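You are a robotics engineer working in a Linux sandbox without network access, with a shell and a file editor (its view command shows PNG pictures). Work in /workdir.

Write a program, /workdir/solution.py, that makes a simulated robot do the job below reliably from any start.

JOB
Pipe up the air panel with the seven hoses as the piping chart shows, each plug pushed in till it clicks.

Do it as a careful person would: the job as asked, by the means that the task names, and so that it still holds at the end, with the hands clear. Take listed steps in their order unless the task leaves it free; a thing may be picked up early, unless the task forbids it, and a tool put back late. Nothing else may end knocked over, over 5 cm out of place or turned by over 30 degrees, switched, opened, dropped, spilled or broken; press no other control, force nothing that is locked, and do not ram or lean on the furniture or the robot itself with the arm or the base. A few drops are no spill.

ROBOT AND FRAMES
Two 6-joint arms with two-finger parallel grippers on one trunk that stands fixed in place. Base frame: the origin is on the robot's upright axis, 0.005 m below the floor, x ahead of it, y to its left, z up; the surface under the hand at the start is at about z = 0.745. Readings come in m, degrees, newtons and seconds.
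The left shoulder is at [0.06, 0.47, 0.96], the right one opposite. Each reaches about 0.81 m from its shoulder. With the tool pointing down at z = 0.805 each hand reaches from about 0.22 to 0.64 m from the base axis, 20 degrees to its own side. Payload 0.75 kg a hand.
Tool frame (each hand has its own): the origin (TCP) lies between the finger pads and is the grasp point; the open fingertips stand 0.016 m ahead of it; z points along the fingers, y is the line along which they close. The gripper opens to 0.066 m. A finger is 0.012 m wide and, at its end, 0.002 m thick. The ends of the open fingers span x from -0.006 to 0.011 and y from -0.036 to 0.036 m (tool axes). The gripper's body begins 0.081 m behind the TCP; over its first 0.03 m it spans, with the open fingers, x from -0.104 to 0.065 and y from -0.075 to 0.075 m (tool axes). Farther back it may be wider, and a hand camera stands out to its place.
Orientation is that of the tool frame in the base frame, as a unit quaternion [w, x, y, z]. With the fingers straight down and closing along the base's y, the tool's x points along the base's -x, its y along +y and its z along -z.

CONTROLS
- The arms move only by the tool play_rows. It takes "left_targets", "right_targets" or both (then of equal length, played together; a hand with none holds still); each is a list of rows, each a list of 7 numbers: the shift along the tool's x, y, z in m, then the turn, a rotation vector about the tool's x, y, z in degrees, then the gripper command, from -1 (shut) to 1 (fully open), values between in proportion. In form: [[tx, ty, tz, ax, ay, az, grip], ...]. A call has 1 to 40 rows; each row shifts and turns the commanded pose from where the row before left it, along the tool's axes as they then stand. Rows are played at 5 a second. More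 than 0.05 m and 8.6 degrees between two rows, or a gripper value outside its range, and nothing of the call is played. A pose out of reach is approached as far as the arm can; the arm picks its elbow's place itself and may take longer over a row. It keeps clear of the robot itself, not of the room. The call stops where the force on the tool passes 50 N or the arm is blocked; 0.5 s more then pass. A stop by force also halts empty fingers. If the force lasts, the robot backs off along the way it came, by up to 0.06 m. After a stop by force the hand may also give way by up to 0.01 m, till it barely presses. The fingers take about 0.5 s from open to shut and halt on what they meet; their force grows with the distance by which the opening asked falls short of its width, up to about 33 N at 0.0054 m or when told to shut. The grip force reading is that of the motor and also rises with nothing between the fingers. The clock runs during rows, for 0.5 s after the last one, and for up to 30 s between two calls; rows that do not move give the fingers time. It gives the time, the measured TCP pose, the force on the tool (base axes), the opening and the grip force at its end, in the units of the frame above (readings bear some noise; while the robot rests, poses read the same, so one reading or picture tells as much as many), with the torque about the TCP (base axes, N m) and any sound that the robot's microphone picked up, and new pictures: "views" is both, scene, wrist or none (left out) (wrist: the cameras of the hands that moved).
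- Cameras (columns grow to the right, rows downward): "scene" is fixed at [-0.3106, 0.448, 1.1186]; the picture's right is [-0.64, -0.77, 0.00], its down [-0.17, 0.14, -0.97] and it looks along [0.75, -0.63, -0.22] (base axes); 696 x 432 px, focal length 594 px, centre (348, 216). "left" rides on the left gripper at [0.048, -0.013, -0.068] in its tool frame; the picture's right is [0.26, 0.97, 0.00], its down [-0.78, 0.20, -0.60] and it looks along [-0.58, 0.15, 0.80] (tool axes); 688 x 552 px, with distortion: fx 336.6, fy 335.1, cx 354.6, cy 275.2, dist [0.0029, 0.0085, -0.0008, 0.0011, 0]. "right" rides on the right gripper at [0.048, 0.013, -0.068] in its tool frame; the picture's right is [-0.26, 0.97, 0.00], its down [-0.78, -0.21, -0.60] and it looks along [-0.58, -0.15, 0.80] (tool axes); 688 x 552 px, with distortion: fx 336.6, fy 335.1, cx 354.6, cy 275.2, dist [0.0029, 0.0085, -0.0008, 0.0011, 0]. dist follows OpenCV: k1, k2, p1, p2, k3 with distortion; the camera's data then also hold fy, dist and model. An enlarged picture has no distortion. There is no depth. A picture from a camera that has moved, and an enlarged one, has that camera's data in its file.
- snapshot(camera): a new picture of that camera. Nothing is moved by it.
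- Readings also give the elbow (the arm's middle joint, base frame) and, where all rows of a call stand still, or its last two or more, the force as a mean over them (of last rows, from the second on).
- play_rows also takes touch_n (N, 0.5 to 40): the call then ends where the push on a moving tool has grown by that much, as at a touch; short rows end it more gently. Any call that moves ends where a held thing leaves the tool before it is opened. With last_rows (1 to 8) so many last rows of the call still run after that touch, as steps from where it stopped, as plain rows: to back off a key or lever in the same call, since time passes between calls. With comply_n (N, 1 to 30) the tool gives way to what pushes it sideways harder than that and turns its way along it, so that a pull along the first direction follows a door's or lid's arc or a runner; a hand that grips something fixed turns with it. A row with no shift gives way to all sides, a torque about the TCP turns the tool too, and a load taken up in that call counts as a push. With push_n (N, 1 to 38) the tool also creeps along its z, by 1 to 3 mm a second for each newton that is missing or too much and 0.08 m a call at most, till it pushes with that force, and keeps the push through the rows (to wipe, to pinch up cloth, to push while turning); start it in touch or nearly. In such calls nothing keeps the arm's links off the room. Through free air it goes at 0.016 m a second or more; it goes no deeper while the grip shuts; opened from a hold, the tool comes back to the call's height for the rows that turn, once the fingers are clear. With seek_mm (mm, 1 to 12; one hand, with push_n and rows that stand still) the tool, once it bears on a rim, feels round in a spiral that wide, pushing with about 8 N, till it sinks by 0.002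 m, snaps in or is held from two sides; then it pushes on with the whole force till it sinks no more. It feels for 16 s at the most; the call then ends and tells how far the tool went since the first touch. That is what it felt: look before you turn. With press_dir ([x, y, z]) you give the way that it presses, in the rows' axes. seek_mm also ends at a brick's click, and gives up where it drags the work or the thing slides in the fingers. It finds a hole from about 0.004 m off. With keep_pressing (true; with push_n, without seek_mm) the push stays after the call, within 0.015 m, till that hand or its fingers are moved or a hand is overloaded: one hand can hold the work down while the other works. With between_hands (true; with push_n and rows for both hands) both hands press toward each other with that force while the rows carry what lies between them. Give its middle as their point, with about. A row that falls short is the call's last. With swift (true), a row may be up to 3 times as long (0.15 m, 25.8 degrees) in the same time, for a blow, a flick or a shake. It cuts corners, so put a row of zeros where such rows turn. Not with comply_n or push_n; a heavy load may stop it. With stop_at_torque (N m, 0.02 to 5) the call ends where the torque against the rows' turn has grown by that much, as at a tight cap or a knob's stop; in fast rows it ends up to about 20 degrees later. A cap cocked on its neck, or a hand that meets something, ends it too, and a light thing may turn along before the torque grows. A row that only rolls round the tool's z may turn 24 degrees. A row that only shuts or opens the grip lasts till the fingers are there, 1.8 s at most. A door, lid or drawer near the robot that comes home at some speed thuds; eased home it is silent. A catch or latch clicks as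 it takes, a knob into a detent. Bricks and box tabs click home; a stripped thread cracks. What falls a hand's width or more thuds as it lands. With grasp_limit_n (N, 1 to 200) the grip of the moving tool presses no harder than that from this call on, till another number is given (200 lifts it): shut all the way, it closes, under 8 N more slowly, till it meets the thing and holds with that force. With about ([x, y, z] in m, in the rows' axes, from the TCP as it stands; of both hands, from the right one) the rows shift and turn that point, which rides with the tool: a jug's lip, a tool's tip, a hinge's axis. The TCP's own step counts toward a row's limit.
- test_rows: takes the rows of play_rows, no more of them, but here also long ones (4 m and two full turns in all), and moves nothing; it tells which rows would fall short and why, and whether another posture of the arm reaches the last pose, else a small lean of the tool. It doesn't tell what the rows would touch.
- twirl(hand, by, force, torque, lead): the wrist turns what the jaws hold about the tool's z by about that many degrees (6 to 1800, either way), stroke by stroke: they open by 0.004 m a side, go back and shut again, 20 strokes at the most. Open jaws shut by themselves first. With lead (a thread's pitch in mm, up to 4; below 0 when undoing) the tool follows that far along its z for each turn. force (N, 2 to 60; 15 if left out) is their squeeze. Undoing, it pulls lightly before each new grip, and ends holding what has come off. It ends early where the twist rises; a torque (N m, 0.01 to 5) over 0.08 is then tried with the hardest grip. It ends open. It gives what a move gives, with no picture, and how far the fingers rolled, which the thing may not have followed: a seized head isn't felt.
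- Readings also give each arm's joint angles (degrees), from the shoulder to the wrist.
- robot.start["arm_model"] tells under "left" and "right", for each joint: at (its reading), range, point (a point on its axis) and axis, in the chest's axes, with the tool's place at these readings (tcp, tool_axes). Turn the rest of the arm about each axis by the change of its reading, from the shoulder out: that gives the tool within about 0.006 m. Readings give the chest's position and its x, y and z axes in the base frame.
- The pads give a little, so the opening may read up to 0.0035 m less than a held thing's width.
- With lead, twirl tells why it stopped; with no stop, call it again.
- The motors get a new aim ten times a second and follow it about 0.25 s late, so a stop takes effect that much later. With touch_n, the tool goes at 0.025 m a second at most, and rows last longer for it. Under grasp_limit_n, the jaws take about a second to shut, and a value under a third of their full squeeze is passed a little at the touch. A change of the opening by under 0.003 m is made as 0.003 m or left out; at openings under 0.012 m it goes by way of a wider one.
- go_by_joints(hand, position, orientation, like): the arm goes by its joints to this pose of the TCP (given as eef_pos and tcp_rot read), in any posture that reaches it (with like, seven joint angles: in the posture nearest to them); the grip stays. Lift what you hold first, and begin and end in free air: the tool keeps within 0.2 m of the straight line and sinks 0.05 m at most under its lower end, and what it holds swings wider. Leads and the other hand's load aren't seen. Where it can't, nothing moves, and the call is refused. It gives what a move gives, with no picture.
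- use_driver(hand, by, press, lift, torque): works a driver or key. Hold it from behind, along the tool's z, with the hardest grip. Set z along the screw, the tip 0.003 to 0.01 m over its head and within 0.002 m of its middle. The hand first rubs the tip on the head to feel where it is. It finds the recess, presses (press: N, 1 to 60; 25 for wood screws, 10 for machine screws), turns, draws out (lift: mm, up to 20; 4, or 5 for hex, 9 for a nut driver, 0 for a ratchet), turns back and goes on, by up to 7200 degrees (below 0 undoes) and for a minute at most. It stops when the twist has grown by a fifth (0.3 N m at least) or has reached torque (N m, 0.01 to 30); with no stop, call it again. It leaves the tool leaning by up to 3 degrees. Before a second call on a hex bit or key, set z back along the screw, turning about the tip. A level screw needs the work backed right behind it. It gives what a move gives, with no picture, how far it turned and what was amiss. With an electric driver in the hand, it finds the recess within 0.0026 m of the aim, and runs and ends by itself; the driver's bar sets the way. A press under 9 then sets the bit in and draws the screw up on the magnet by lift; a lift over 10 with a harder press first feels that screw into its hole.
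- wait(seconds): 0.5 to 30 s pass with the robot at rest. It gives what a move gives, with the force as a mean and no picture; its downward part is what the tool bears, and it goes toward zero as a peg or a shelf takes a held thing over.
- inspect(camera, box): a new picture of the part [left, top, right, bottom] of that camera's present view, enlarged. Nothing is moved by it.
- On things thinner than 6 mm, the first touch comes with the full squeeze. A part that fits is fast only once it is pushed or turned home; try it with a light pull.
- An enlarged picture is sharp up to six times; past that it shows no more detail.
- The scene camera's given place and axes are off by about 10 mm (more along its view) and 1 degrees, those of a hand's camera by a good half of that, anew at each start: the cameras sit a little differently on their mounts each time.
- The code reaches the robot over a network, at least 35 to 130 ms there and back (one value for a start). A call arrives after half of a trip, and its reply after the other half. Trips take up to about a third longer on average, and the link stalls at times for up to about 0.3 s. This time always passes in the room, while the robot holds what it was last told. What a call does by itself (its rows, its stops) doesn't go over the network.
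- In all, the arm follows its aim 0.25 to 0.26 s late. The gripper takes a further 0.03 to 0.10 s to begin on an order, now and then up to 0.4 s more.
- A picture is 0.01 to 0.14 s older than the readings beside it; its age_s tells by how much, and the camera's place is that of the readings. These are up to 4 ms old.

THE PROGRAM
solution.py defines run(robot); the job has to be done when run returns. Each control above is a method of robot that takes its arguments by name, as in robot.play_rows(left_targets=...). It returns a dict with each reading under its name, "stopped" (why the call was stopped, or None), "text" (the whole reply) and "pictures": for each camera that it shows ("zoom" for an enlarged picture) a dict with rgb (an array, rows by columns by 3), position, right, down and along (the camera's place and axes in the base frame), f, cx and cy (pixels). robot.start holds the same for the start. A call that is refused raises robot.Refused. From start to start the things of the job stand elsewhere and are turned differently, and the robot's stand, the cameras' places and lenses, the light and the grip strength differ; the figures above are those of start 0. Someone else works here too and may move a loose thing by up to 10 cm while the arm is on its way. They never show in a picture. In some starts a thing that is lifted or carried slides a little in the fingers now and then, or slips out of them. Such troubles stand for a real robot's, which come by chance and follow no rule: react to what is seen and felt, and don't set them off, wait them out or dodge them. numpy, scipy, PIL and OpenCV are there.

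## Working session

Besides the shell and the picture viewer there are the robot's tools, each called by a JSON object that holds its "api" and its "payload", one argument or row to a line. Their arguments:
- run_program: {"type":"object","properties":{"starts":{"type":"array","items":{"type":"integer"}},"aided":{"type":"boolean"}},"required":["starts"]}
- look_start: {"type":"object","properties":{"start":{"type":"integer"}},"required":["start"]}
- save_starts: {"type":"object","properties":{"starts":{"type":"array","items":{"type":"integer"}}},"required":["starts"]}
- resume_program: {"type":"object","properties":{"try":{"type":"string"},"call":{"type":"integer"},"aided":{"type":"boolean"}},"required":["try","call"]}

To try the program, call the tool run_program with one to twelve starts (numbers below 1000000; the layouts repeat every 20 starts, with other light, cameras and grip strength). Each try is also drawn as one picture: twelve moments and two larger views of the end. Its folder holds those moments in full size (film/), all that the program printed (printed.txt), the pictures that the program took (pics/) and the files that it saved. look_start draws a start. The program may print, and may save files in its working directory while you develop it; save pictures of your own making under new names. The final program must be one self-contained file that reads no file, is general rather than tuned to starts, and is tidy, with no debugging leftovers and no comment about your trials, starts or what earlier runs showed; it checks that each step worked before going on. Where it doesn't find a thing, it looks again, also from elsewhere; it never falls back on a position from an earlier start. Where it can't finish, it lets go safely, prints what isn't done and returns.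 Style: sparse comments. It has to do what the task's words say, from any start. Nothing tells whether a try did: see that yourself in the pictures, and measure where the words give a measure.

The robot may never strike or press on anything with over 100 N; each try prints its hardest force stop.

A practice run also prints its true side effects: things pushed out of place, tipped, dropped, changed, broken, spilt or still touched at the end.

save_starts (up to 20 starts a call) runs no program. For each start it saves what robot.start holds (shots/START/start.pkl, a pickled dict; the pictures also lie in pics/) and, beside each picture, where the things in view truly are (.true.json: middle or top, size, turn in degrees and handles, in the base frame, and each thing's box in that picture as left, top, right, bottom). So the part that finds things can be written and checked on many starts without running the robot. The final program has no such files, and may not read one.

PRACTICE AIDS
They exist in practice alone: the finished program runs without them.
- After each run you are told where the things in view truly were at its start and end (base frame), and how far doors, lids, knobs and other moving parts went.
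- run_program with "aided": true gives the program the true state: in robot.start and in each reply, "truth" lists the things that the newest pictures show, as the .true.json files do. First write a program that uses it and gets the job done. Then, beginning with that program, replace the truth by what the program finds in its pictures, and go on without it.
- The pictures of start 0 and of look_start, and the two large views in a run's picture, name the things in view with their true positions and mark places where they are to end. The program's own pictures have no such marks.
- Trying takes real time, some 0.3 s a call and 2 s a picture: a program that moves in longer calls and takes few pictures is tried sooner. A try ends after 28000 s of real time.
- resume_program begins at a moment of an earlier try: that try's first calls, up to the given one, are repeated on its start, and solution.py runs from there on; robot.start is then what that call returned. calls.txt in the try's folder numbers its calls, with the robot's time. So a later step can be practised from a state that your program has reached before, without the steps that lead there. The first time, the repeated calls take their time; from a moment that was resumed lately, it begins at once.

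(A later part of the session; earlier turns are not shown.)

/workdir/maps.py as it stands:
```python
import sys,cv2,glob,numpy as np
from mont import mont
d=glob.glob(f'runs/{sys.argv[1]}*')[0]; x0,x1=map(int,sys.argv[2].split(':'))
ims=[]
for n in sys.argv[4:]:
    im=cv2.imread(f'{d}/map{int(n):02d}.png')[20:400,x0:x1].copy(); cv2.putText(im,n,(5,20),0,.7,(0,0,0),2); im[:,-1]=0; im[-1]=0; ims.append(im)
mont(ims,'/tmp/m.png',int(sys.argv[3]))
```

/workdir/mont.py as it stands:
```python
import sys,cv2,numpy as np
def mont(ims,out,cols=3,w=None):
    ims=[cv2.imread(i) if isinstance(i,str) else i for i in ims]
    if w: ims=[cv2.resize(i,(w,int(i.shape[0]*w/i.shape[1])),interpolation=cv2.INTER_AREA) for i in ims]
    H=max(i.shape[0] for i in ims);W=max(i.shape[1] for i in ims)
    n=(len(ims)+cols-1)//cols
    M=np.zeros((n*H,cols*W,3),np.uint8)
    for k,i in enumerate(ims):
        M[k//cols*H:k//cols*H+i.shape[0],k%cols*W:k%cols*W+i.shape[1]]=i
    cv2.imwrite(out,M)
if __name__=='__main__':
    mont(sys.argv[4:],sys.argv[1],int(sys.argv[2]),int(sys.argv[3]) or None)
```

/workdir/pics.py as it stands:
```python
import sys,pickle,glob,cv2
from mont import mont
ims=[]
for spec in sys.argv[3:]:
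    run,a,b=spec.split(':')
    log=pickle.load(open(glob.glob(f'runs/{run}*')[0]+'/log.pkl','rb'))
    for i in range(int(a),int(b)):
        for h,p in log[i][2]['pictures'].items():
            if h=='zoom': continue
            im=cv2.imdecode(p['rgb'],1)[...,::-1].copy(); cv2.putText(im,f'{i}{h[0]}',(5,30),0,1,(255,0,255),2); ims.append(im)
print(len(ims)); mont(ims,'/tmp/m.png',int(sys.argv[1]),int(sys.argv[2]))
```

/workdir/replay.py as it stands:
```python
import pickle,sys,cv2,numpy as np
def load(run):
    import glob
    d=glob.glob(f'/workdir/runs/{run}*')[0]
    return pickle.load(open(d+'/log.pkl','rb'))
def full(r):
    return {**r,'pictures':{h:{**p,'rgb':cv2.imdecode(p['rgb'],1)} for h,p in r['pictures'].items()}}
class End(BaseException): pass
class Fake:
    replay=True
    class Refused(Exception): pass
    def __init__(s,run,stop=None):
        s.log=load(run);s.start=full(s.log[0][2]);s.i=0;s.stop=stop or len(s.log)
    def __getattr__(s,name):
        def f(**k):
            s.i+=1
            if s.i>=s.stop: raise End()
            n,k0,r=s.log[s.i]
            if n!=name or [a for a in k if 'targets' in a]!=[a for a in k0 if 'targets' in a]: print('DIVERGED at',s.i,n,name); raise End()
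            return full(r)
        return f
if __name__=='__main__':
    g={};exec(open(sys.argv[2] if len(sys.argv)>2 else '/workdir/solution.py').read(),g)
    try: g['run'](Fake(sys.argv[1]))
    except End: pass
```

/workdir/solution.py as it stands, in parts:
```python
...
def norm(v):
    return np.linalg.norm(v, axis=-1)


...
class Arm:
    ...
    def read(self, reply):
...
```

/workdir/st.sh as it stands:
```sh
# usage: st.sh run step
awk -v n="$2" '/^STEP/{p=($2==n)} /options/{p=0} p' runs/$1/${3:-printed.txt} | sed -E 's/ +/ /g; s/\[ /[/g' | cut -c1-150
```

```bash
cd /workdir && for x in 6:2 6:3 6:14 6:15 8:5 8:6 8:14 ; do sh st.sh 020_start${x%:*} ${x#*:} dbg.txt | cut -c1-110; done
```

```text
STEP 2 137 call 69 connect yellow [399. -72.] 45 to 5 right 15 0 sure 99
 loose [-1.12 -0.3 -1.07] turn 0.3 tilt 1.3 q 0.95
 down [-1.12 -0.32 -1.61] width 0.0122 31.7
 hold [0.16 0.05 11.32] pitch 10.6 q 0.96 0.0122
 hold [0.22 0.09 11.19] pitch 10.7 q 0.92 0.0122
 roll 18.0 bore [-0.22 -0.35 -0.35]
 peck [0. 0.5] [-2.53 1.02 0.58] [3.28 -0. 0.22]
 F 7 [5.26 -0.01 0.62] [0, 1] 0.0 [-6.7, 0.4, -1.7] 
 F 11 [6.87 -0.68 1.61] [0, 1] 0.0 [-12.1, 0.3, -2.1] 
 F 14 [7.98 -0.48 1.58] [0, 3.5] 0.0 [-20.3, -2.5, -0.3] 
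 F 16 [9.51 -0.5 2.1 ] [-3, 1.5] 0.0 [-17.4, 3.5, -2.2] 
 F 17 [10.99 -0.49 1.85] [0, -1.5] 0.0 [-17.8, 0.5, 1.5] 
 F 18 [14.58 -0.35 1.6 ] [3, 1.5] 0.0 [-19.5, -3.1, -2.5] 
 F 19 [17.64 -0.97 3.1 ] [0, 5] 0.0 [-18.8, 0.7, -5.4] 
 F 20 [17.99 -1.06 3.22] [0, 1] 0.0 [-17.3, 3.6, -2.6] 
 F 21 [18.49 -1.06 3.65] [0, 3.5] 0.0 [-18.6, 3.3, -5.3] 
 shown {}
STEP 3 191.5 call 102 press 5 right
 sits 9.045531198650686 [-0.18 0.47] 0.98 18.0
 width 0.0065 31.9
 F 11 [9.22 -0.17 1.04] [0, 1] 0.0 [-11.8, -1.2, 0.0] 
 F 14 [10.99 0.12 1.07] [0, 3.5] 0.0 [-17.9, -2.9, -0.9] click 
 shown {}
STEP 14 636 call 334 connect red [407. -478.] -45 to 12 right 10 0 sure 99
 loose [-1.16 1.33 0.17] turn 0.6 tilt 1.9 q 0.95
 down [-3.96 0.61 -0.94] width 0.0122 32.1
 hold [-1.74 0.03 12.41] pitch 8.5 q 0.96 0.0122
 hold [-1.62 0.03 12.24] pitch 8.6 q 0.96 0.0122
 roll 0.0 bore [-0.27 0.39 -0.42]
 peck [0. 0.5] [-1.3 0.01 0.23] [3.75 -0.07 0.87]
 F 7 [6.24 0.05 0.85] [0, 1] 0.0 [-7.7, -1.3, -1.3] 
 F 11 [7.56 -0.2 1.01] [0, 1] 0.0 [-13.7, 1.0, -0.9] 
 F 14 [8.27 -0.29 1.19] [0, 3.5] 0.0 [-19.4, -0.7, -2.3] 
 F 16 [9.07 -0.25 1.18] [-3, 1.5] 0.0 [-17.5, 3.7, -0.6] 
 F 17 [9.8 -0.14 1.03] [0, -1.5] 0.0 [-18.0, 1.4, 0.4] 
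 F 18 [11.21 0.22 1.48] [3, 1.5] 0.0 [-19.6, -1.2, -1.6] 
 F 19 [16.01 -0. 4.2 ] [0, 5] 0.0 [-17.6, 0.4, -4.5] 
 F 20 [18.78 -0.05 4.59] [0, 1] 0.0 [-18.2, 0.9, -0.9] 
 shown {}
STEP 15 694.3 call 364 press 12 right
 sits 10.162419367338822 [0.63 1.55] 1.0 0.0
 width 0.0068 31.7
 F 11 [9.78 0.84 0.77] [0, 1] 0.0 [-14.0, -0.6, 2.6] click 
 shown {}
STEP 5 279 call 139 connect yellow [495. 321.] 55 to 2 left 15 0 sure 99
 loose [-0.59 -1.33 -0.41] turn 0.0 tilt 0.9 q 0.95
 down [-0.71 -0.42 -0.28] width 0.0119 27.2
 hold [-0.34 0.01 11.7 ] pitch 14.7 q 0.96 0.0119
 hold [-0.36 0.03 11.73] pitch 14.6 q 0.96 0.0119
 roll -6.0 bore [0.45 -0.71 0.55]
 peck [0. 0.5] [-1. 0.44 0.53] [3.37 0.63 -0.21]
 F 7 [6.48 0.76 0.76] [0, 1] 0.0 [-6.3, 0.8, -1.9] 
 F 11 [7.43 0.85 0.58] [0, 1] 0.0 [-14.6, 0.7, -0.7] 
 F 14 [7.63 0.67 0.58] [0, 3.5] 0.0 [-16.8, 0.3, -2.7] 
 F 16 [8.2 0.64 0.65] [-3, 1.5] 0.0 [-21.4, 3.4, -0.5] 
 F 17 [8.93 0.85 0.57] [0, -1.5] 0.0 [-20.4, -1.2, 1.1] 
 F 18 [9.14 0.69 0.52] [3, 1.5] 0.0 [-19.4, -3.7, -0.9] 
 F 19 [15.96 1.23 4.82] [0, 5] 0.0 [-16.1, -1.7, -4.7] 
 F 20 [20.12 1.23 6.56] [0, 1] 0.0 [-17.9, -1.4, -2.0] 
 shown {}
STEP 6 325.7 call 167 press 2 left
 sits 7.743664901421377 [0.41 0.46] 0.98 -6.0
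 width 0.0055 26.5
 F 11 [7.05 -0.05 -0. ] [0, 1] 0.0 [-15.4, 0.4, 0.3] 
 F 14 [7.6 -0.58 -0.06] [0, 3.5] 0.0 [-18.8, 3.4, -0.9] 
 F 16 [9.02 -1.14 0.27] [-3, 1.5] 0.0 [-18.3, 1.5, -1.1] 
 F 17 [10.91 -1.15 -0.11] [0, -1.5] 0.0 [-17.7, -0.1, 0.6] click 
 shown {}
STEP 14 756 call 362 connect green [461. -69.] 25 to 13 right 15 0 sure 99
 loose [-0.44 1.64 -0.37] turn 1.2 tilt 1.3 q 0.93
 down [0.69 -0.01 0.18] width 0.0119 26.9
 hold [0.24 -0.03 11.67] pitch 13.4 q 0.89 0.0119
 hold [0.08 -0.09 11.95] pitch 12.8 q 0.94 0.0119
 roll 6.0 bore None
 peck [0. 0.5] [-2.67 0.04 0.26] [3.37 0.34 -0.42]
 F 7 [6.59 -0.06 0.51] [0, 1] 0.0 [-7.3, -1.4, -0.9] 
 F 11 [9.77 -0.46 1.53] [0, 1] 0.0 [-13.1, -1.3, -0.2] 
 F 14 [12.95 -0.59 2.13] [0, 3.5] 0.0 [-19.4, -3.0, -0.9] 
 F 16 [16.95 -1.2 2.36] [-3, 1.5] 0.0 [-18.4, 0.9, -0.8] 
 F 17 [17.95 -0.77 2.52] [0, -1.5] 0.0 [-13.8, 0.6, -1.0] 
 F 18 [17.92 -0.61 2.59] [3, 1.5] 0.0 [-14.8, -2.9, -3.9] 
 F 19 [17.89 -0.77 2.83] [0, 5] 0.0 [-19.1, -0.7, -6.3] 
 F 20 [18.09 -0.96 2.71] [0, 1] 0.0 [-16.9, -0.2, -4.1] 
 shown {}
```

```bash
cd /workdir && python maps.py 020_start5 170:1170 2 1 2 3 4 9 10 11 12 && grep -E '^(STEP|TROUBLE)' runs/020_start5/dbg.txt | sed -E 's/ +/ /g; s/\[ /[/g; s/STEP //; s/ sure 99//; s/ [0-9.]+ call / c/' | cut -c1-90
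```

```text
1 c39 connect yellow [412. 175.] -10 to 5 left 15 0 sure 9
2 c67 connect yellow [440. 55.] -65 to 6 left 15 0 sure 96
3 c94 shift yellow [2, 4] left hose [252. 194.] -> [267. 119.] 0.034
4 c107 shift yellow [2, 4] left hose [275. 203.] -> [305. 83.] 0.034
5 c122 connect blue [509. 286.] -15 to 0 left 15 0
6 c153 connect blue [499. 238.] -15 to 1 left 15 0
7 c189 press 1 left
8 c203 connect yellow [381. 240.] 10 to 4 left 15 0
9 c234 shift yellow [2, 4] left hose [312. 294.] -> [312. 249.] 0.034
10 c247 shift yellow [2, 4] left hose [347. 220.] -> [347. 175.] 0.034
11 c261 connect yellow [327. 284.] 85 to 2 left 15 0
12 c292 connect blue [527. 50.] 10 to 3 left 20 -8
13 c324 connect blue [531. 12.] -5 to 8 right 25 15
14 c354 shift green [13, 11] right hose [362. 32.] -> [287. -178.] 0.034
15 c371 connect yellow [528. -133.] 10 to 7 right 25 0
16 c421 shift yellow [9, 7] left hose [377. 53.] -> [257. 23.] 0.034
17 c435 connect red [487. -240.] 35 to 10 right 15 0
18 c463 connect red [487. -266.] -45 to 12 right 15 0
19 c491 connect yellow [411. -8.] 5 to 9 right 20 0
20 c517 shift yellow [7, 9] left hose [362. 64.] -> [362. 19.] 0.034
21 c532 connect yellow [359. 46.] 105 to 7 left 10 0
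22 c562 connect green [250. -33.] 65 to 11 right 15 0
TROUBLE the fingers don't hold the right thing ['', '']
23 c574 connect green [250. -33.] 60 to 11 right 15 0
TROUBLE the fingers don't hold the right thing ['', '']
24 c587 shift green [11, 13] right hose [363. -159.] -> [438. -264.] 0.034
25 c604 connect green [470. -249.] 15 to 13 right 15 0
26 c634 connect green [295. -94.] 120 to 11 right 15 0
27 c678 press 11 right
```

View /tmp/m.png

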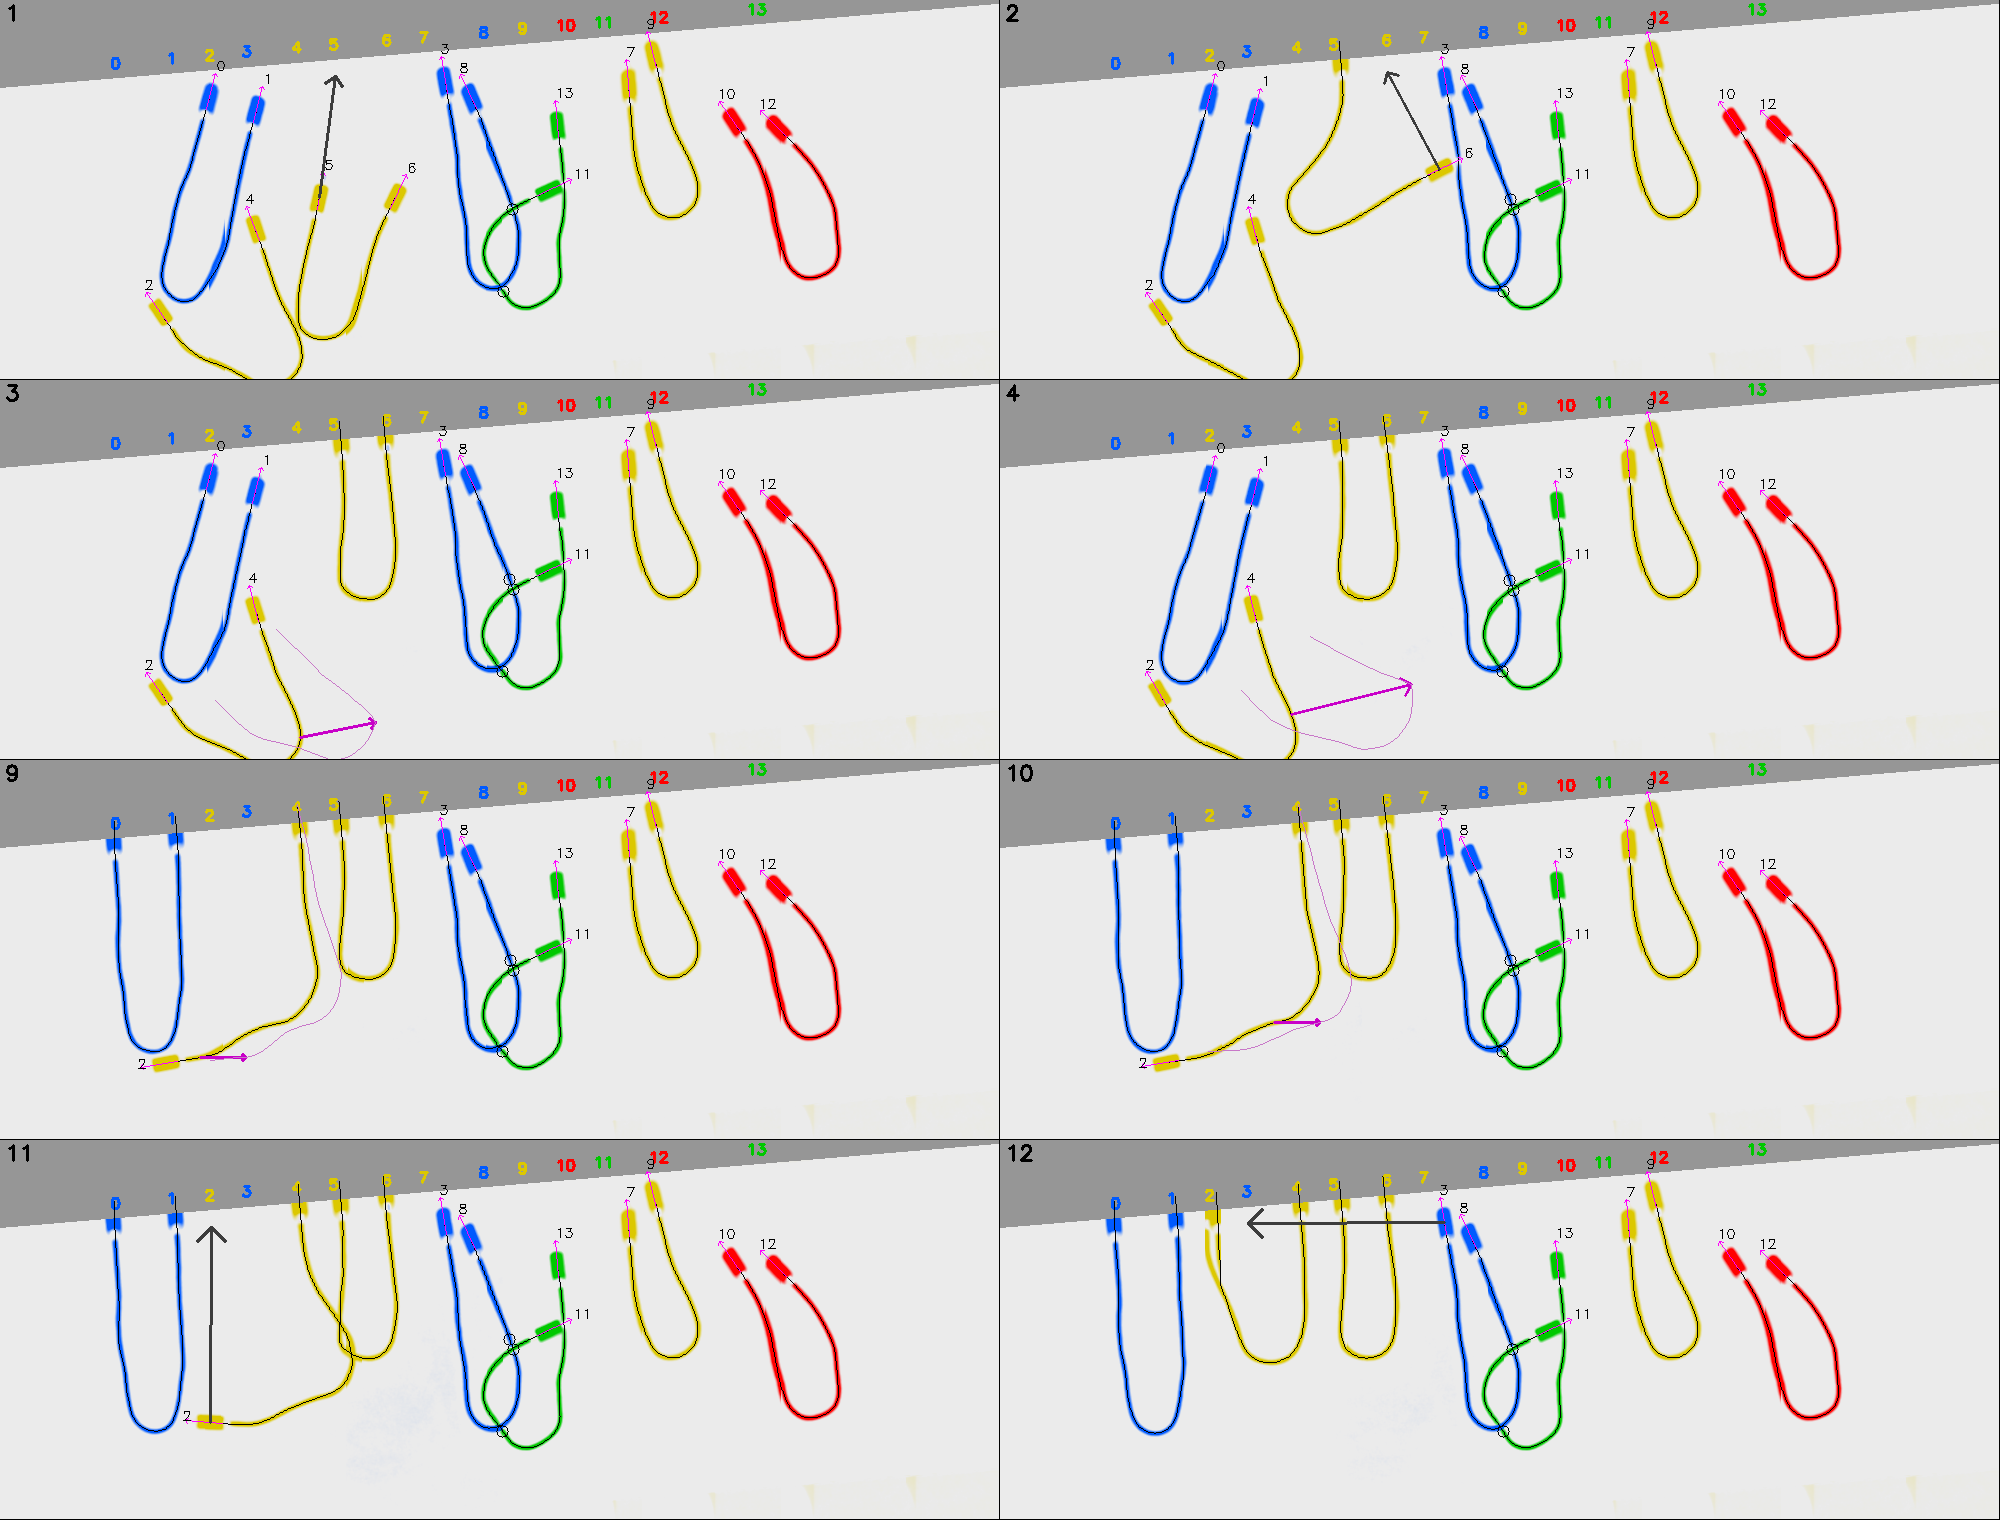

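```bash
cd /workdir && python maps.py 020_start5 500:1160 3 14 15 16 17 20 21 22 24 26 && for s in 0 1 2 3 4 5 6 7 8 10 11; do grep -A1 -E '^STEP.*shift.* hose ' runs/020_start$s/dbg.txt | grep -v '^--' | paste - - | sed -E 's/[ \t]+/ /g; s/\[ /[/g; s/STEP //; s/ [0-9.]+ call [0-9]+ shift//; s/\[[0-9]+, [0-9]+\]//; s/-> \[[^]]*\]//' | sed "s/^/$s: /" | cut -c1-100; done; for x in 5:15 5:22; do sh st.sh 020_start${x%:*} ${x#*:} dbg.txt | cut -c1-130; done
```

```text
1: 3 blue  left hose [320. 332.]  0.034 down [-1.05 -0.23 -2.62] width 0.0022 32.9
1: 6 yellow  left hose [305. -33.]  0.034 down [0.4 -0.13 -1.64] width 0.0026 33.0
1: 7 yellow  left hose [325. 43.]  0.034 down [-0.21 -0.27 -1.44] width 0.0022 33.5
1: 11 green  right hose [424. -123.]  0.034 down [0.39 0.42 -1.45] width 0.0022 33.0
1: 15 blue  left hose [323. 437.]  0.034 down [0.66 -0.7 -1.77] width 0.003 32.4
1: 18 yellow  left hose [302. 172.]  0.034 down [0.58 0.05 -1.99] width 0.0022 33.0
1: 19 yellow  left hose [342. 316.]  0.034 down [-0.17 -0.59 -2.31] width 0.0019 33.3
1: 21 yellow  left hose [433. 195.]  0.085 down [-1.85 0.13 -1.16] width 0.0015 33.6
2: 1 blue  left hose [340. 101.]  0.034 down [-0.63 -0.48 -0.61] width 0.0025 32.3
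3: 16 blue  left hose [274. 67.]  0.034 down [0.14 -0.37 2.05] width 0.0048 28.2
3: 17 blue  left hose [294. 333.]  0.034 down [0.75 -1.14 1.46] width 0.0029 28.1
4: 1 yellow  left hose [433. 469.]  0.034 down [-0.81 0.06 -1.3 ] width 0.0022 33.1
4: 4 blue  left hose [347. 44.]  0.034 down [-1.66 1.77 -0.21] width 0.0026 32.1
4: 6 yellow  left hose [543. 179.]  0.034 down [-0.93 1.42 0.94] width 0.0019 32.9
4: 13 yellow  right hose [450. -42.]  0.034 down [0.49 -1.4 0.74] width 0.0019 33.2
4: 16 red  right hose [365. -241.]  0.034 down [-0.34 0.58 -0.79] width 0.0022 33.2
5: 3 yellow  left hose [252. 194.]  0.034 down [-0.14 -0.97 2.37] width 0.0 15.8
5: 4 yellow  left hose [275. 203.]  0.034 down [0.63 -0.84 2.64] width 0.0 15.9
5: 9 yellow  left hose [312. 294.]  0.034 down [0.72 0.1 1.74] width 0.0 16.8
5: 10 yellow  left hose [347. 220.]  0.034 down [-1.03 1.41 -0.39] width 0.0027 21.3
5: 14 green  right hose [362. 32.]  0.034 down [1.61 -0.59 2.68] width 0.0027 21.4
5: 16 yellow  left hose [377. 53.]  0.034 down [0.89 0.53 0.78] width 0.0025 21.1
5: 20 yellow  left hose [362. 64.]  0.034 down [2.24 0.23 0.58] width 0.0053 21.3
5: 24 green  right hose [363. -159.]  0.034 down [0.01 1.33 1.85] width 0.0025 21.0
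6: 5 blue  right hose [327. -166.]  0.034 down [1.06 -0.16 -1.87] width 0.0019 32.0
6: 9 green  right hose [315. -275.]  0.034 down [0.19 -0.11 -0.92] width 0.0019 31.8
6: 11 yellow  right hose [347. -368.]  0.034 down [-3.36 -1.77 -1.29] width 0.0015 32.2
6: 19 blue  left hose [279. 33.]  0.034 down [-0.52 -0.39 1.64] width 0.0023 32.3
6: 23 blue  left hose [306. 106.]  0.034 down [-0.1 0.68 0.79] width 0.0019 32.2
8: 7 blue  left hose [345. 68.]  0.034 down [-0.44 0.92 -0.58] width 0.0022 27.0
8: 21 blue  left hose [272. 196.]  0.034 down [0.73 -2.74 2.43] width 0.0026 26.6
10: 1 blue  left hose [320. 118.]  0.034 down [0.57 0.07 0.54] width 0.0026 30.2
10: 10 green  right hose [412. -266.]  0.034 down [0.02 -0.23 0.88] width 0.0023 29.9
10: 16 green  right hose [387. -452.]  0.034 down [1.73 0.14 0.7 ] width 0.0023 29.9
11: 1 yellow  left hose [373. 343.]  0.034 down [-0.16 -0.15 -1.82] width 0.0022 32.9
11: 10 yellow  right hose [405. -15.]  0.034 down [-0.54 -1.52 -0.59] width 0.0027 33.1
11: 14 green  right hose [479. -187.]  0.034 down [0.02 -0.69 -0.45] width 0.002 33.3
STEP 15 687 call 371 connect yellow [528. -133.] 10 to 7 right 25 0 sure 99
 loose [-3.26 0.06 1.3 ] turn 0.9 tilt 0.4 q 0.98
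 down [-1.63 -1.24 1.13] width 0.0122 20.5
 hold [-1.79 0.06 12.67] pitch 25.0 q 1.0 0.0122
 hold [-1.99 0.03 13.01] pitch 24.4 q 1.0 0.0122
 roll 36.0 bore [0.17 0.41 0.57]
 peck [0. 0.5] [-3.64 0.77 0.53] [0.01 4.07 -3.26]
 F 7 [3.85 2.87 -3.89] [0, 1] 0.0 [-8.8, -2.1, 0.4] 
 peck [0. 1.6] [-2.14 0.27 -0.39] [1.24 2.63 -2.4 ]
 F 7 [3.92 2.31 -3.24] [0, 1] 0.0 [-12.1, -6.0, 1.8] 
 F 11 [6.24 2.08 -2.74] [0, 1] 0.0 [-16.8, -7.3, 2.1] 
 F 14 [6.69 2.21 -3.08] [0, 3.5] 0.0 [-26.0, -13.3, 2.9] 
 F 16 [8.09 2.52 -3.59] [-3, 1.5] -0.4 [-24.0, -7.9, 2.9] 
 F 17 [7.81 2.09 -2.87] [0, -1.5] 0.0 [-0.9, -4.0, 2.1] 
 F 18 [7.73 2.09 -2.86] [3, 1.5] 0.0 [-0.1, -3.9, -2.5] 
 F 19 [7.67 2.12 -2.65] [0, 5] -0.2 [-6.0, -6.2, -4.7] 
 F 20 [7.8 2.22 -2.67] [0, 1] -0.7 [-7.6, -8.7, -1.8] 
 F 21 [7.79 2.12 -2.59] [0, 3.5] -1.2 [-4.9, -4.2, -4.6] 
 F 22 [7.79 2.14 -2.67] [-3, 1.5] -3.3 [-7.1, -7.2, -1.2] 
 F 23 [7.89 2.29 -2.75] [0, -1.5] -2.2 [-5.3, -7.9, 3.2] 
 F 24 [8.01 2.29 -2.79] [3, 1.5] -1.1 [-11.6, -11.5, 2.4] 
 F 25 [7.99 2.24 -2.77] [0, 5] -3.2 [-13.3, -13.2, -0.2] 
 F 26 [8.14 2.64 -3.04] [0, 1] -3.7 [-12.8, -13.3, 4.5] 
 F 27 [7.91 2.59 -2.88] [0, 3.5] -4.2 [-10.1, -10.3, -4.2] 
 shown {7: 0.0}
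STEP 22 1115 call 562 connect green [250. -33.] 65 to 11 right 15 0 sure 99
 loose [2.95 6.39 2.75] turn -3.9 tilt 8.3 q 0.91
 down [-0.9 0.08 13.32] width 0.0 15.8
TROUBLE the fingers don't hold the right thing ['', '']
 shown {}
```

View /tmp/m.png

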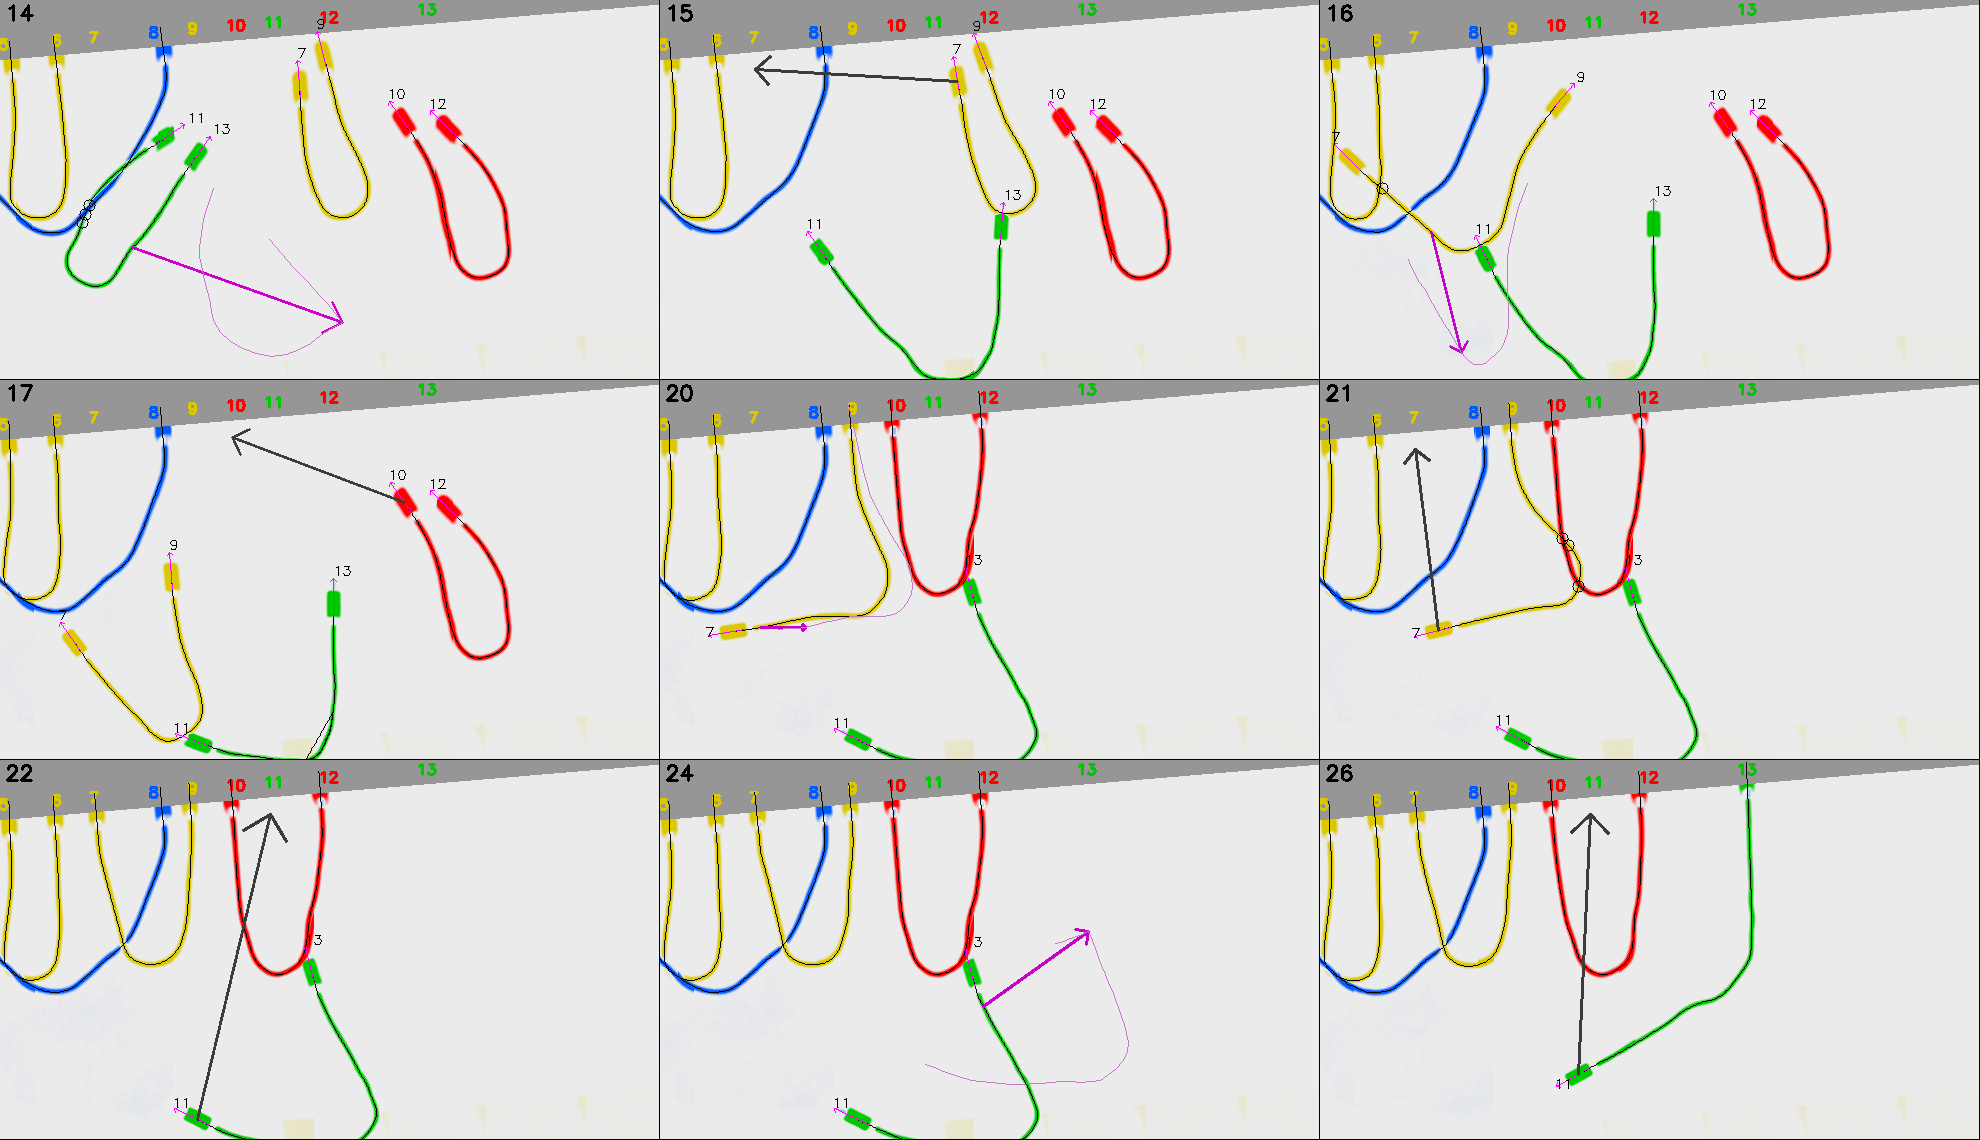

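```bash
cd /workdir && cat calls.py; python - <<'E'
from replay import *
log=load('020_start5')
for i in list(range(380,390))+list(range(563,571)):
    n,k,r=log[i]
    if n=='play_rows':
        print(i,len(list(k.values())[0]),r['right_eef_pos'],r['right_force'],r['right_joint angles'],[l[:200] for l in r['text'].splitlines() if not any(l.startswith(x) for x in ('time','left','right','chest'))])
E
```

```text
import sys,pickle,glob,numpy as np
log=pickle.load(open(glob.glob(f'runs/{sys.argv[1]}*')[0]+'/log.pkl','rb'))
h=sys.argv[2]
for i in range(int(sys.argv[3]),int(sys.argv[4])):
    n,k,r=log[i]
    if 'time_s' not in r or h+'_eef_pos' not in r: print(i,n); continue
    print(i,r['time_s'],len(k.get(h+'_targets',[])),r[h+'_eef_pos'],r[h+'_force'],r[h+'_moment'],r[h+'_gripper_width'],r[h+'_grasp_force'],[l for l in r['text'].splitlines() if l.startswith('heard')],(r['stopped'] or '')[30:90])
380 7 [0.5159, -0.1381, 0.8163] [-0.4, -0.5, -2.9] [40.1, 39.5, 0.0, 81.3, -18.1, 40.1, 41.9] []
382 13 [0.5018, 0.053, 0.8159] [-4.2, -4.8, 0.8] [48.2, 54.3, 0.0, 59.7, 13.2, 25.0, 43.3] []
383 6 [0.5001, 0.0565, 0.7724] [-3.7, -3.8, 1.6] [48.6, 59.4, 0.0, 58.6, 15.2, 21.0, 40.7] []
384 8 [0.512, 0.0553, 0.7702] [-4.6, -4.6, 2.1] [47.6, 61.3, 0.0, 55.1, 15.7, 22.6, 39.8] []
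385 8 [0.5108, 0.0567, 0.772] [-4.3, -4.4, 1.4] [47.7, 61.1, 0.0, 55.1, 15.7, 22.7, 40.1] []
387 6 [0.5203, 0.0588, 0.7733] [-5.4, -4.3, 1.5] [47.0, 63.2, 0.0, 50.5, 15.9, 25.6, 39.5] []
388 8 [0.5211, 0.0562, 0.7739] [-3.5, -4.3, 0.4] [46.8, 62.8, 0.0, 50.9, 16.1, 26.0, 39.0] []
389 8 [0.5192, 0.0575, 0.7719] [-4.8, -4.2, 1.7] [46.9, 63.0, 0.0, 51.1, 16.7, 25.6, 38.7] []
563 12 [0.2397, -0.0643, 0.8739] [1.1, 4.2, -0.8] [66.4, 16.6, 0.0, 106.2, -0.8, 43.1, 2.9] []
564 5 [0.2475, -0.0425, 0.7958] [-2.6, -2.5, 0.3] [66.5, 29.3, 0.0, 103.2, -0.6, 33.9, 2.7] []
566 8 [0.2491, -0.0363, 0.7666] [0.5, 0.2, 3.0] [66.9, 34.0, 0.0, 101.6, -2.4, 31.2, 8.4] []
567 3 [0.2491, -0.0363, 0.7666] [1.1, -0.2, 2.5] [66.9, 34.0, 0.0, 101.6, -2.4, 31.2, 8.4] []
568 1 [0.2491, -0.0363, 0.7666] [-0.1, 1.5, 3.8] [66.9, 34.0, 0.0, 101.6, -2.4, 31.2, 8.4] []
569 2 [0.2491, -0.0362, 0.7666] [-0.4, 0.4, 3.2] [66.9, 34.0, 0.0, 101.6, -2.4, 31.1, 8.4] []
570 6 [0.2442, -0.042, 0.8354] [0.6, 2.6, -1.6] [67.3, 24.7, 0.0, 101.7, -2.1, 40.7, 8.6] []
```

```bash
cd /workdir && python - <<'E'
from replay import *
import collections,re,glob
log=load('020_start5')
print(log[567][2]['text'][:900]); print([k for k in log[567][2]])
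for i in range(387,396):
    n,k,r=log[i]
    if n=='play_rows': print(i,np.array(list(k.values())[0]).sum(0)[:6].round(4),r['right_eef_pos'],r['right_force'],r['right_moment'],r['right_joint angles'],r['time_s'])
c=collections.Counter()
for s in (1,3,4,5,6,8,9,10,11):
    for i,(n,k,r) in enumerate(load(f'020_start{s}/')):
        for l in r.get('text','').splitlines():
            if not any(l.startswith(x) for x in ('time','left','right','chest')): c[re.sub(r'[-\d.]+','#',l)[:150]]+=1
for k,v in c.most_common(20): print(v,k)
E
```

```text
time_s: 1126.7
left_eef_pos: [0.3259, 0.5228, 1.0012]
left_tcp_rot: [0.002, 0.043, 0.999, 0.009]
left_force: [2.2, -0.6, 0.5]
left_moment: [-0.03, -0.02, 0.03]
left_gripper_width: 0.0655
left_grasp_force: 0.1
left_joint angles: [-10.6, -15.6, 0.0, 118.0, -1.0, 77.2, -15.3]
left_elbow: [0.0371, 0.4659, 1.2648]
right_eef_pos: [0.2491, -0.0363, 0.7666]
right_tcp_rot: [0.1, -0.5, 0.858, 0.061]
right_force: [1.1, -0.2, 2.5]
right_moment: [0.04, 0.15, 0.05]
right_gripper_width: 0.025
right_grasp_force: 0.0
right_joint angles: [66.9, 34.0, 0.0, 101.6, -2.4, 31.2, 8.4]
right_elbow: [0.1449, -0.2701, 1.1751]
right hand out of reach, approached as far as the arm can: row 1 (row 1: the arm would meet the robot's body; short by 0.006 m and 0.0 degrees)
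right joints allow a turn about the tool's z of: [100.0, 0.0]
chest position: [-0.0002, 0.0, 0.9598]
chest axes: [[1.0, 0.0, 0.0], [0.0, 1.0, 0.0], [
['stopped', 'text', 'time_s', 'left_eef_pos', 'left_tcp_rot', 'left_force', 'left_moment', 'left_gripper_width', 'left_grasp_force', 'left_joint angles', 'left_elbow', 'right_eef_pos', 'right_tcp_rot', 'right_force', 'right_moment', 'right_gripper_width', 'right_grasp_force', 'right_joint angles', 'right_elbow', 'right hand out of reach, approached as far as the arm can', "right joints allow a turn about the tool's z of", 'chest position', 'chest axes', 'pictures']
387 [-0.0089  0.0008  0.0027  0.0477  0.4073 -0.4343] [0.5203, 0.0588, 0.7733] [-5.4, -4.3, 1.5] [0.06, -0.02, -0.06] [47.0, 63.2, 0.0, 50.5, 15.9, 25.6, 39.5] 725.6
388 [ 0.0004 -0.001  -0.0011  0.0457  0.1687  0.1252] [0.5211, 0.0562, 0.7739] [-3.5, -4.3, 0.4] [0.0, -0.06, -0.01] [46.8, 62.8, 0.0, 50.9, 16.1, 26.0, 39.0] 728.1
389 [ 0.0021  0.0006  0.0006 -0.1835  0.0499  0.1924] [0.5192, 0.0575, 0.7719] [-4.8, -4.2, 1.7] [0.03, -0.04, -0.03] [46.9, 63.0, 0.0, 51.1, 16.7, 25.6, 38.7] 730.5
390 [-0.0006  0.0011 -0.001  -0.091  -0.1272  0.0856] [0.5175, 0.0588, 0.774] [-4.8, -4.8, 1.4] [0.03, -0.01, -0.03] [47.1, 62.6, 0.0, 51.6, 16.7, 25.2, 39.1] 732.9
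391 [-0.0079  0.0001  0.0034  0.0058 -0.0044  0.0066] [0.5211, 0.0624, 0.7707] [-12.0, -9.3, 3.1] [0.02, -0.04, -0.01] [47.0, 64.7, 0.0, 47.7, 16.4, 27.8, 39.2] 734.6
392 [-0.0252 -0.0103 -0.0037 -0.0612 -2.6322  1.2435] [0.5249, 0.0616, 0.7697] [-8.8, -2.1, 0.4] [-0.11, 0.17, 0.04] [46.8, 65.1, 0.0, 47.2, 15.9, 27.3, 39.4] 736.3
393 [ 0.0295  0.0165  0.0031 -0.3944  2.6484 -1.3767] [0.525, 0.0615, 0.7701] [-3.2, -2.4, -0.9] [0.02, 0.09, 0.05] [46.8, 65.1, 0.0, 47.1, 15.8, 27.5, 39.7] 737.7
394 [ 0.0117  0.0058 -0.0085 -0.5207 -0.1226  0.0347] [0.5148, 0.0588, 0.767] [6.5, 5.8, -2.6] [-0.03, 0.04, 0.04] [47.4, 63.0, 0.0, 52.0, 16.6, 24.6, 39.3] 739.4
395 [-0.0098 -0.0111  0.0041  0.9604 -0.0464 -0.1831] [0.5199, 0.0583, 0.7757] [-5.8, -5.6, 2.1] [0.07, 0.03, -0.04] [46.9, 62.7, 0.0, 51.0, 16.7, 25.6, 38.7] 741.8Traceback (most recent call last):
  File "<stdin>", line 10, in <module>
  File "/workdir/replay.py", line 5, in load
    return pickle.load(open(d+'/log.pkl','rb'))
                       ~~~~^^^^^^^^^^^^^^^^^^^
NotADirectoryError: [Errno 20] Not a directory: '/workdir/runs/020_start1/d10_1a.jpg/log.pkl'
```

```bash
cd /workdir && cat > replay.py <<'E'
import pickle,sys,cv2,numpy as np,glob
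def load(run):
    d=sorted(glob.glob(f'/workdir/runs/{run}*'))[0]
    f=open(d+'/log.pkl','rb'); out=[]
    while True:
        try: x=pickle.load(f)
        except Exception: return out
        out+=x if isinstance(x,list) else [x]
def full(r):
    return {**r,'pictures':{h:{**p,'rgb':cv2.imdecode(p['rgb'],1)} for h,p in r['pictures'].items()}}
class End(BaseException): pass
class Fake:
    replay=True
    class Refused(Exception): pass
    def __init__(s,run,stop=None):
        s.log=load(run);s.start=full(s.log[0][2]);s.i=0;s.stop=stop or len(s.log)
    def __getattr__(s,name):
        def f(**k):
            s.i+=1
            if s.i>=s.stop: raise End()
            n,k0,r=s.log[s.i]
            if n!=name or [a for a in k if 'targets' in a]!=[a for a in k0 if 'targets' in a]: print('DIVERGED at',s.i,n,name); raise End()
            return full(r)
        return f
if __name__=='__main__':
    g={};exec(open(sys.argv[2] if len(sys.argv)>2 else '/workdir/solution.py').read(),g)
    try: g['run'](Fake(sys.argv[1]))
    except End: pass
E
sed -i "s/^log=pickle.load.*/from replay import load; log=load(sys.argv[1])/" calls.py; sed -i "s/^    log=pickle.load.*/    from replay import load; log=load(run)/" pics.py; sed -i "s/d=glob.glob(f'runs\/{sys.argv\[1\]}\*')\[0\]/d=sorted(glob.glob(f'runs\/{sys.argv[1]}*'))[0]/" maps.py
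python - <<'E'
from replay import *
import collections,re,glob
c=collections.Counter()
for s in (1,3,4,5,6,8,9,10,11):
    for i,(n,k,r) in enumerate(load(f'020_start{s}')):
        for l in r.get('text','').splitlines():
            if 'out of reach' in l: h=l.split()[0]; print(s,i,h,r[h+'_eef_pos'],r[h+'_joint angles'],l[58:150])
            elif not any(l.startswith(x) for x in ('time','left','right','chest')): c[re.sub(r'[-\d.]+','#',l)[:130]]+=1
for k,v in c.most_common(20): print(v,k)
E
cat > stats.py <<'E'
import re,glob,sys,numpy as np
np.set_printoptions(suppress=True,precision=1,linewidth=200)
V=lambda s:np.array(s.split(),float)
rows=[]
for f in sorted(glob.glob(f'runs/{sys.argv[1]}*/dbg.txt')):
    for st in open(f).read().split('STEP ')[1:]:
        if 'connect' not in st.split('\n')[0]: continue
        pk=list(re.finditer(r'peck \[(.*?)\] \[(.*?)\] \[(.*?)\]\n +F 7 \[(.*?)\]',st))
        for k,m in enumerate(pk):
            rows.append((f[5:-8]+':'+st.split()[0],k,V(m[2]),V(m[3]),V(m[4]),k==len(pk)-1 and 'F 11' in st or 'click' in st and k==len(pk)-1,'click' in st,re.search(r'to (\d+ \w+)',st)[1],re.search(r'roll (\S+)',st)[1]))
print(len(rows),'pecks',sum(r[5] for r in rows),'entered')
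for r in rows:
    if not r[5] or r[4][0]<4.3 or np.linalg.norm(r[4][1:])>1.9: print(*r)
E
python stats.py 020
```

```text
5 567 right [0.2491, -0.0363, 0.7666] [66.9, 34.0, 0.0, 101.6, -2.4, 31.2, 8.4]  row 1 (row 1: the arm would meet the robot's body; short by 0.006 m and 0.0 degrees)
5 580 right [0.2501, -0.0374, 0.7667] [66.7, 34.0, 0.0, 101.7, -2.1, 31.1, 7.8]  row 1 (row 1: the arm would meet the robot's body; short by 0.005 m and 0.0 degrees)
6 466 left [0.2018, 0.1427, 0.7801] [65.3, 23.1, 0.0, 117.9, 3.5, 40.4, -114.8] row 1 (row 1: the arm would meet the robot's body; short by 0.006 m and 0.0 degrees)
428 # times; it has an f, cx and cy of its own
125 heard: snap
2 stopped in row # (right hand): the held thing left the tool; the commanded pose is now the measured one
1 heard: thud
146 pecks 141 entered
020_start0:4 0 [-1.6  0.7  0.3] [ 3.3  0.2 -0.3] [ 4.   0.5 -0.9] True False 0 left -18.0
020_start1:22 0 [-1.3 -0.5  0.1] [ 1.5 -1.  -0.5] [ 1.8 -1.2 -0.7] False True 9 left -30.0
020_start4:19 0 [-1.7  0.2 -0.3] [ 0.8  0.8 -0.9] [ 1.   0.8 -0.9] False True 10 right 24.0
020_start5:15 0 [-3.6  0.8  0.5] [ 0.   4.1 -3.3] [ 3.9  2.9 -3.9] False False 7 right 36.0
020_start5:15 1 [-2.1  0.3 -0.4] [ 1.2  2.6 -2.4] [ 3.9  2.3 -3.2] True False 7 right 36.0
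020_start6:18 0 [-1.  -0.   0.4] [ 2.5 -0.   0.3] [4.3 0.1 0.8] True True 11 right 0.0
020_start7:6 0 [-2.2  0.5  2.1] [3.  0.6 0.9] [3.1 0.4 0.6] False False 0 left -12.0
020_start7:6 1 [-1.9  0.3  1.4] [3.1 0.3 0.7] [3.3 0.4 0.6] False False 0 left -12.0
020_start7:6 2 [-1.4  2.3  0.9] [3.3 2.5 1.1] [3.4 2.4 1.1] True False 0 left -12.0
020_start9:11 0 [-0.9  0.1  1.3] [2.8 0.5 0.4] [6.8 0.  1.9] True False 13 right 6.0
020_start9:52 0 [-1.6 -0.1  0.6] [ 4.3 -0.5  1. ] [ 7.2 -2.   2.5] True True 10 right 36.0
```

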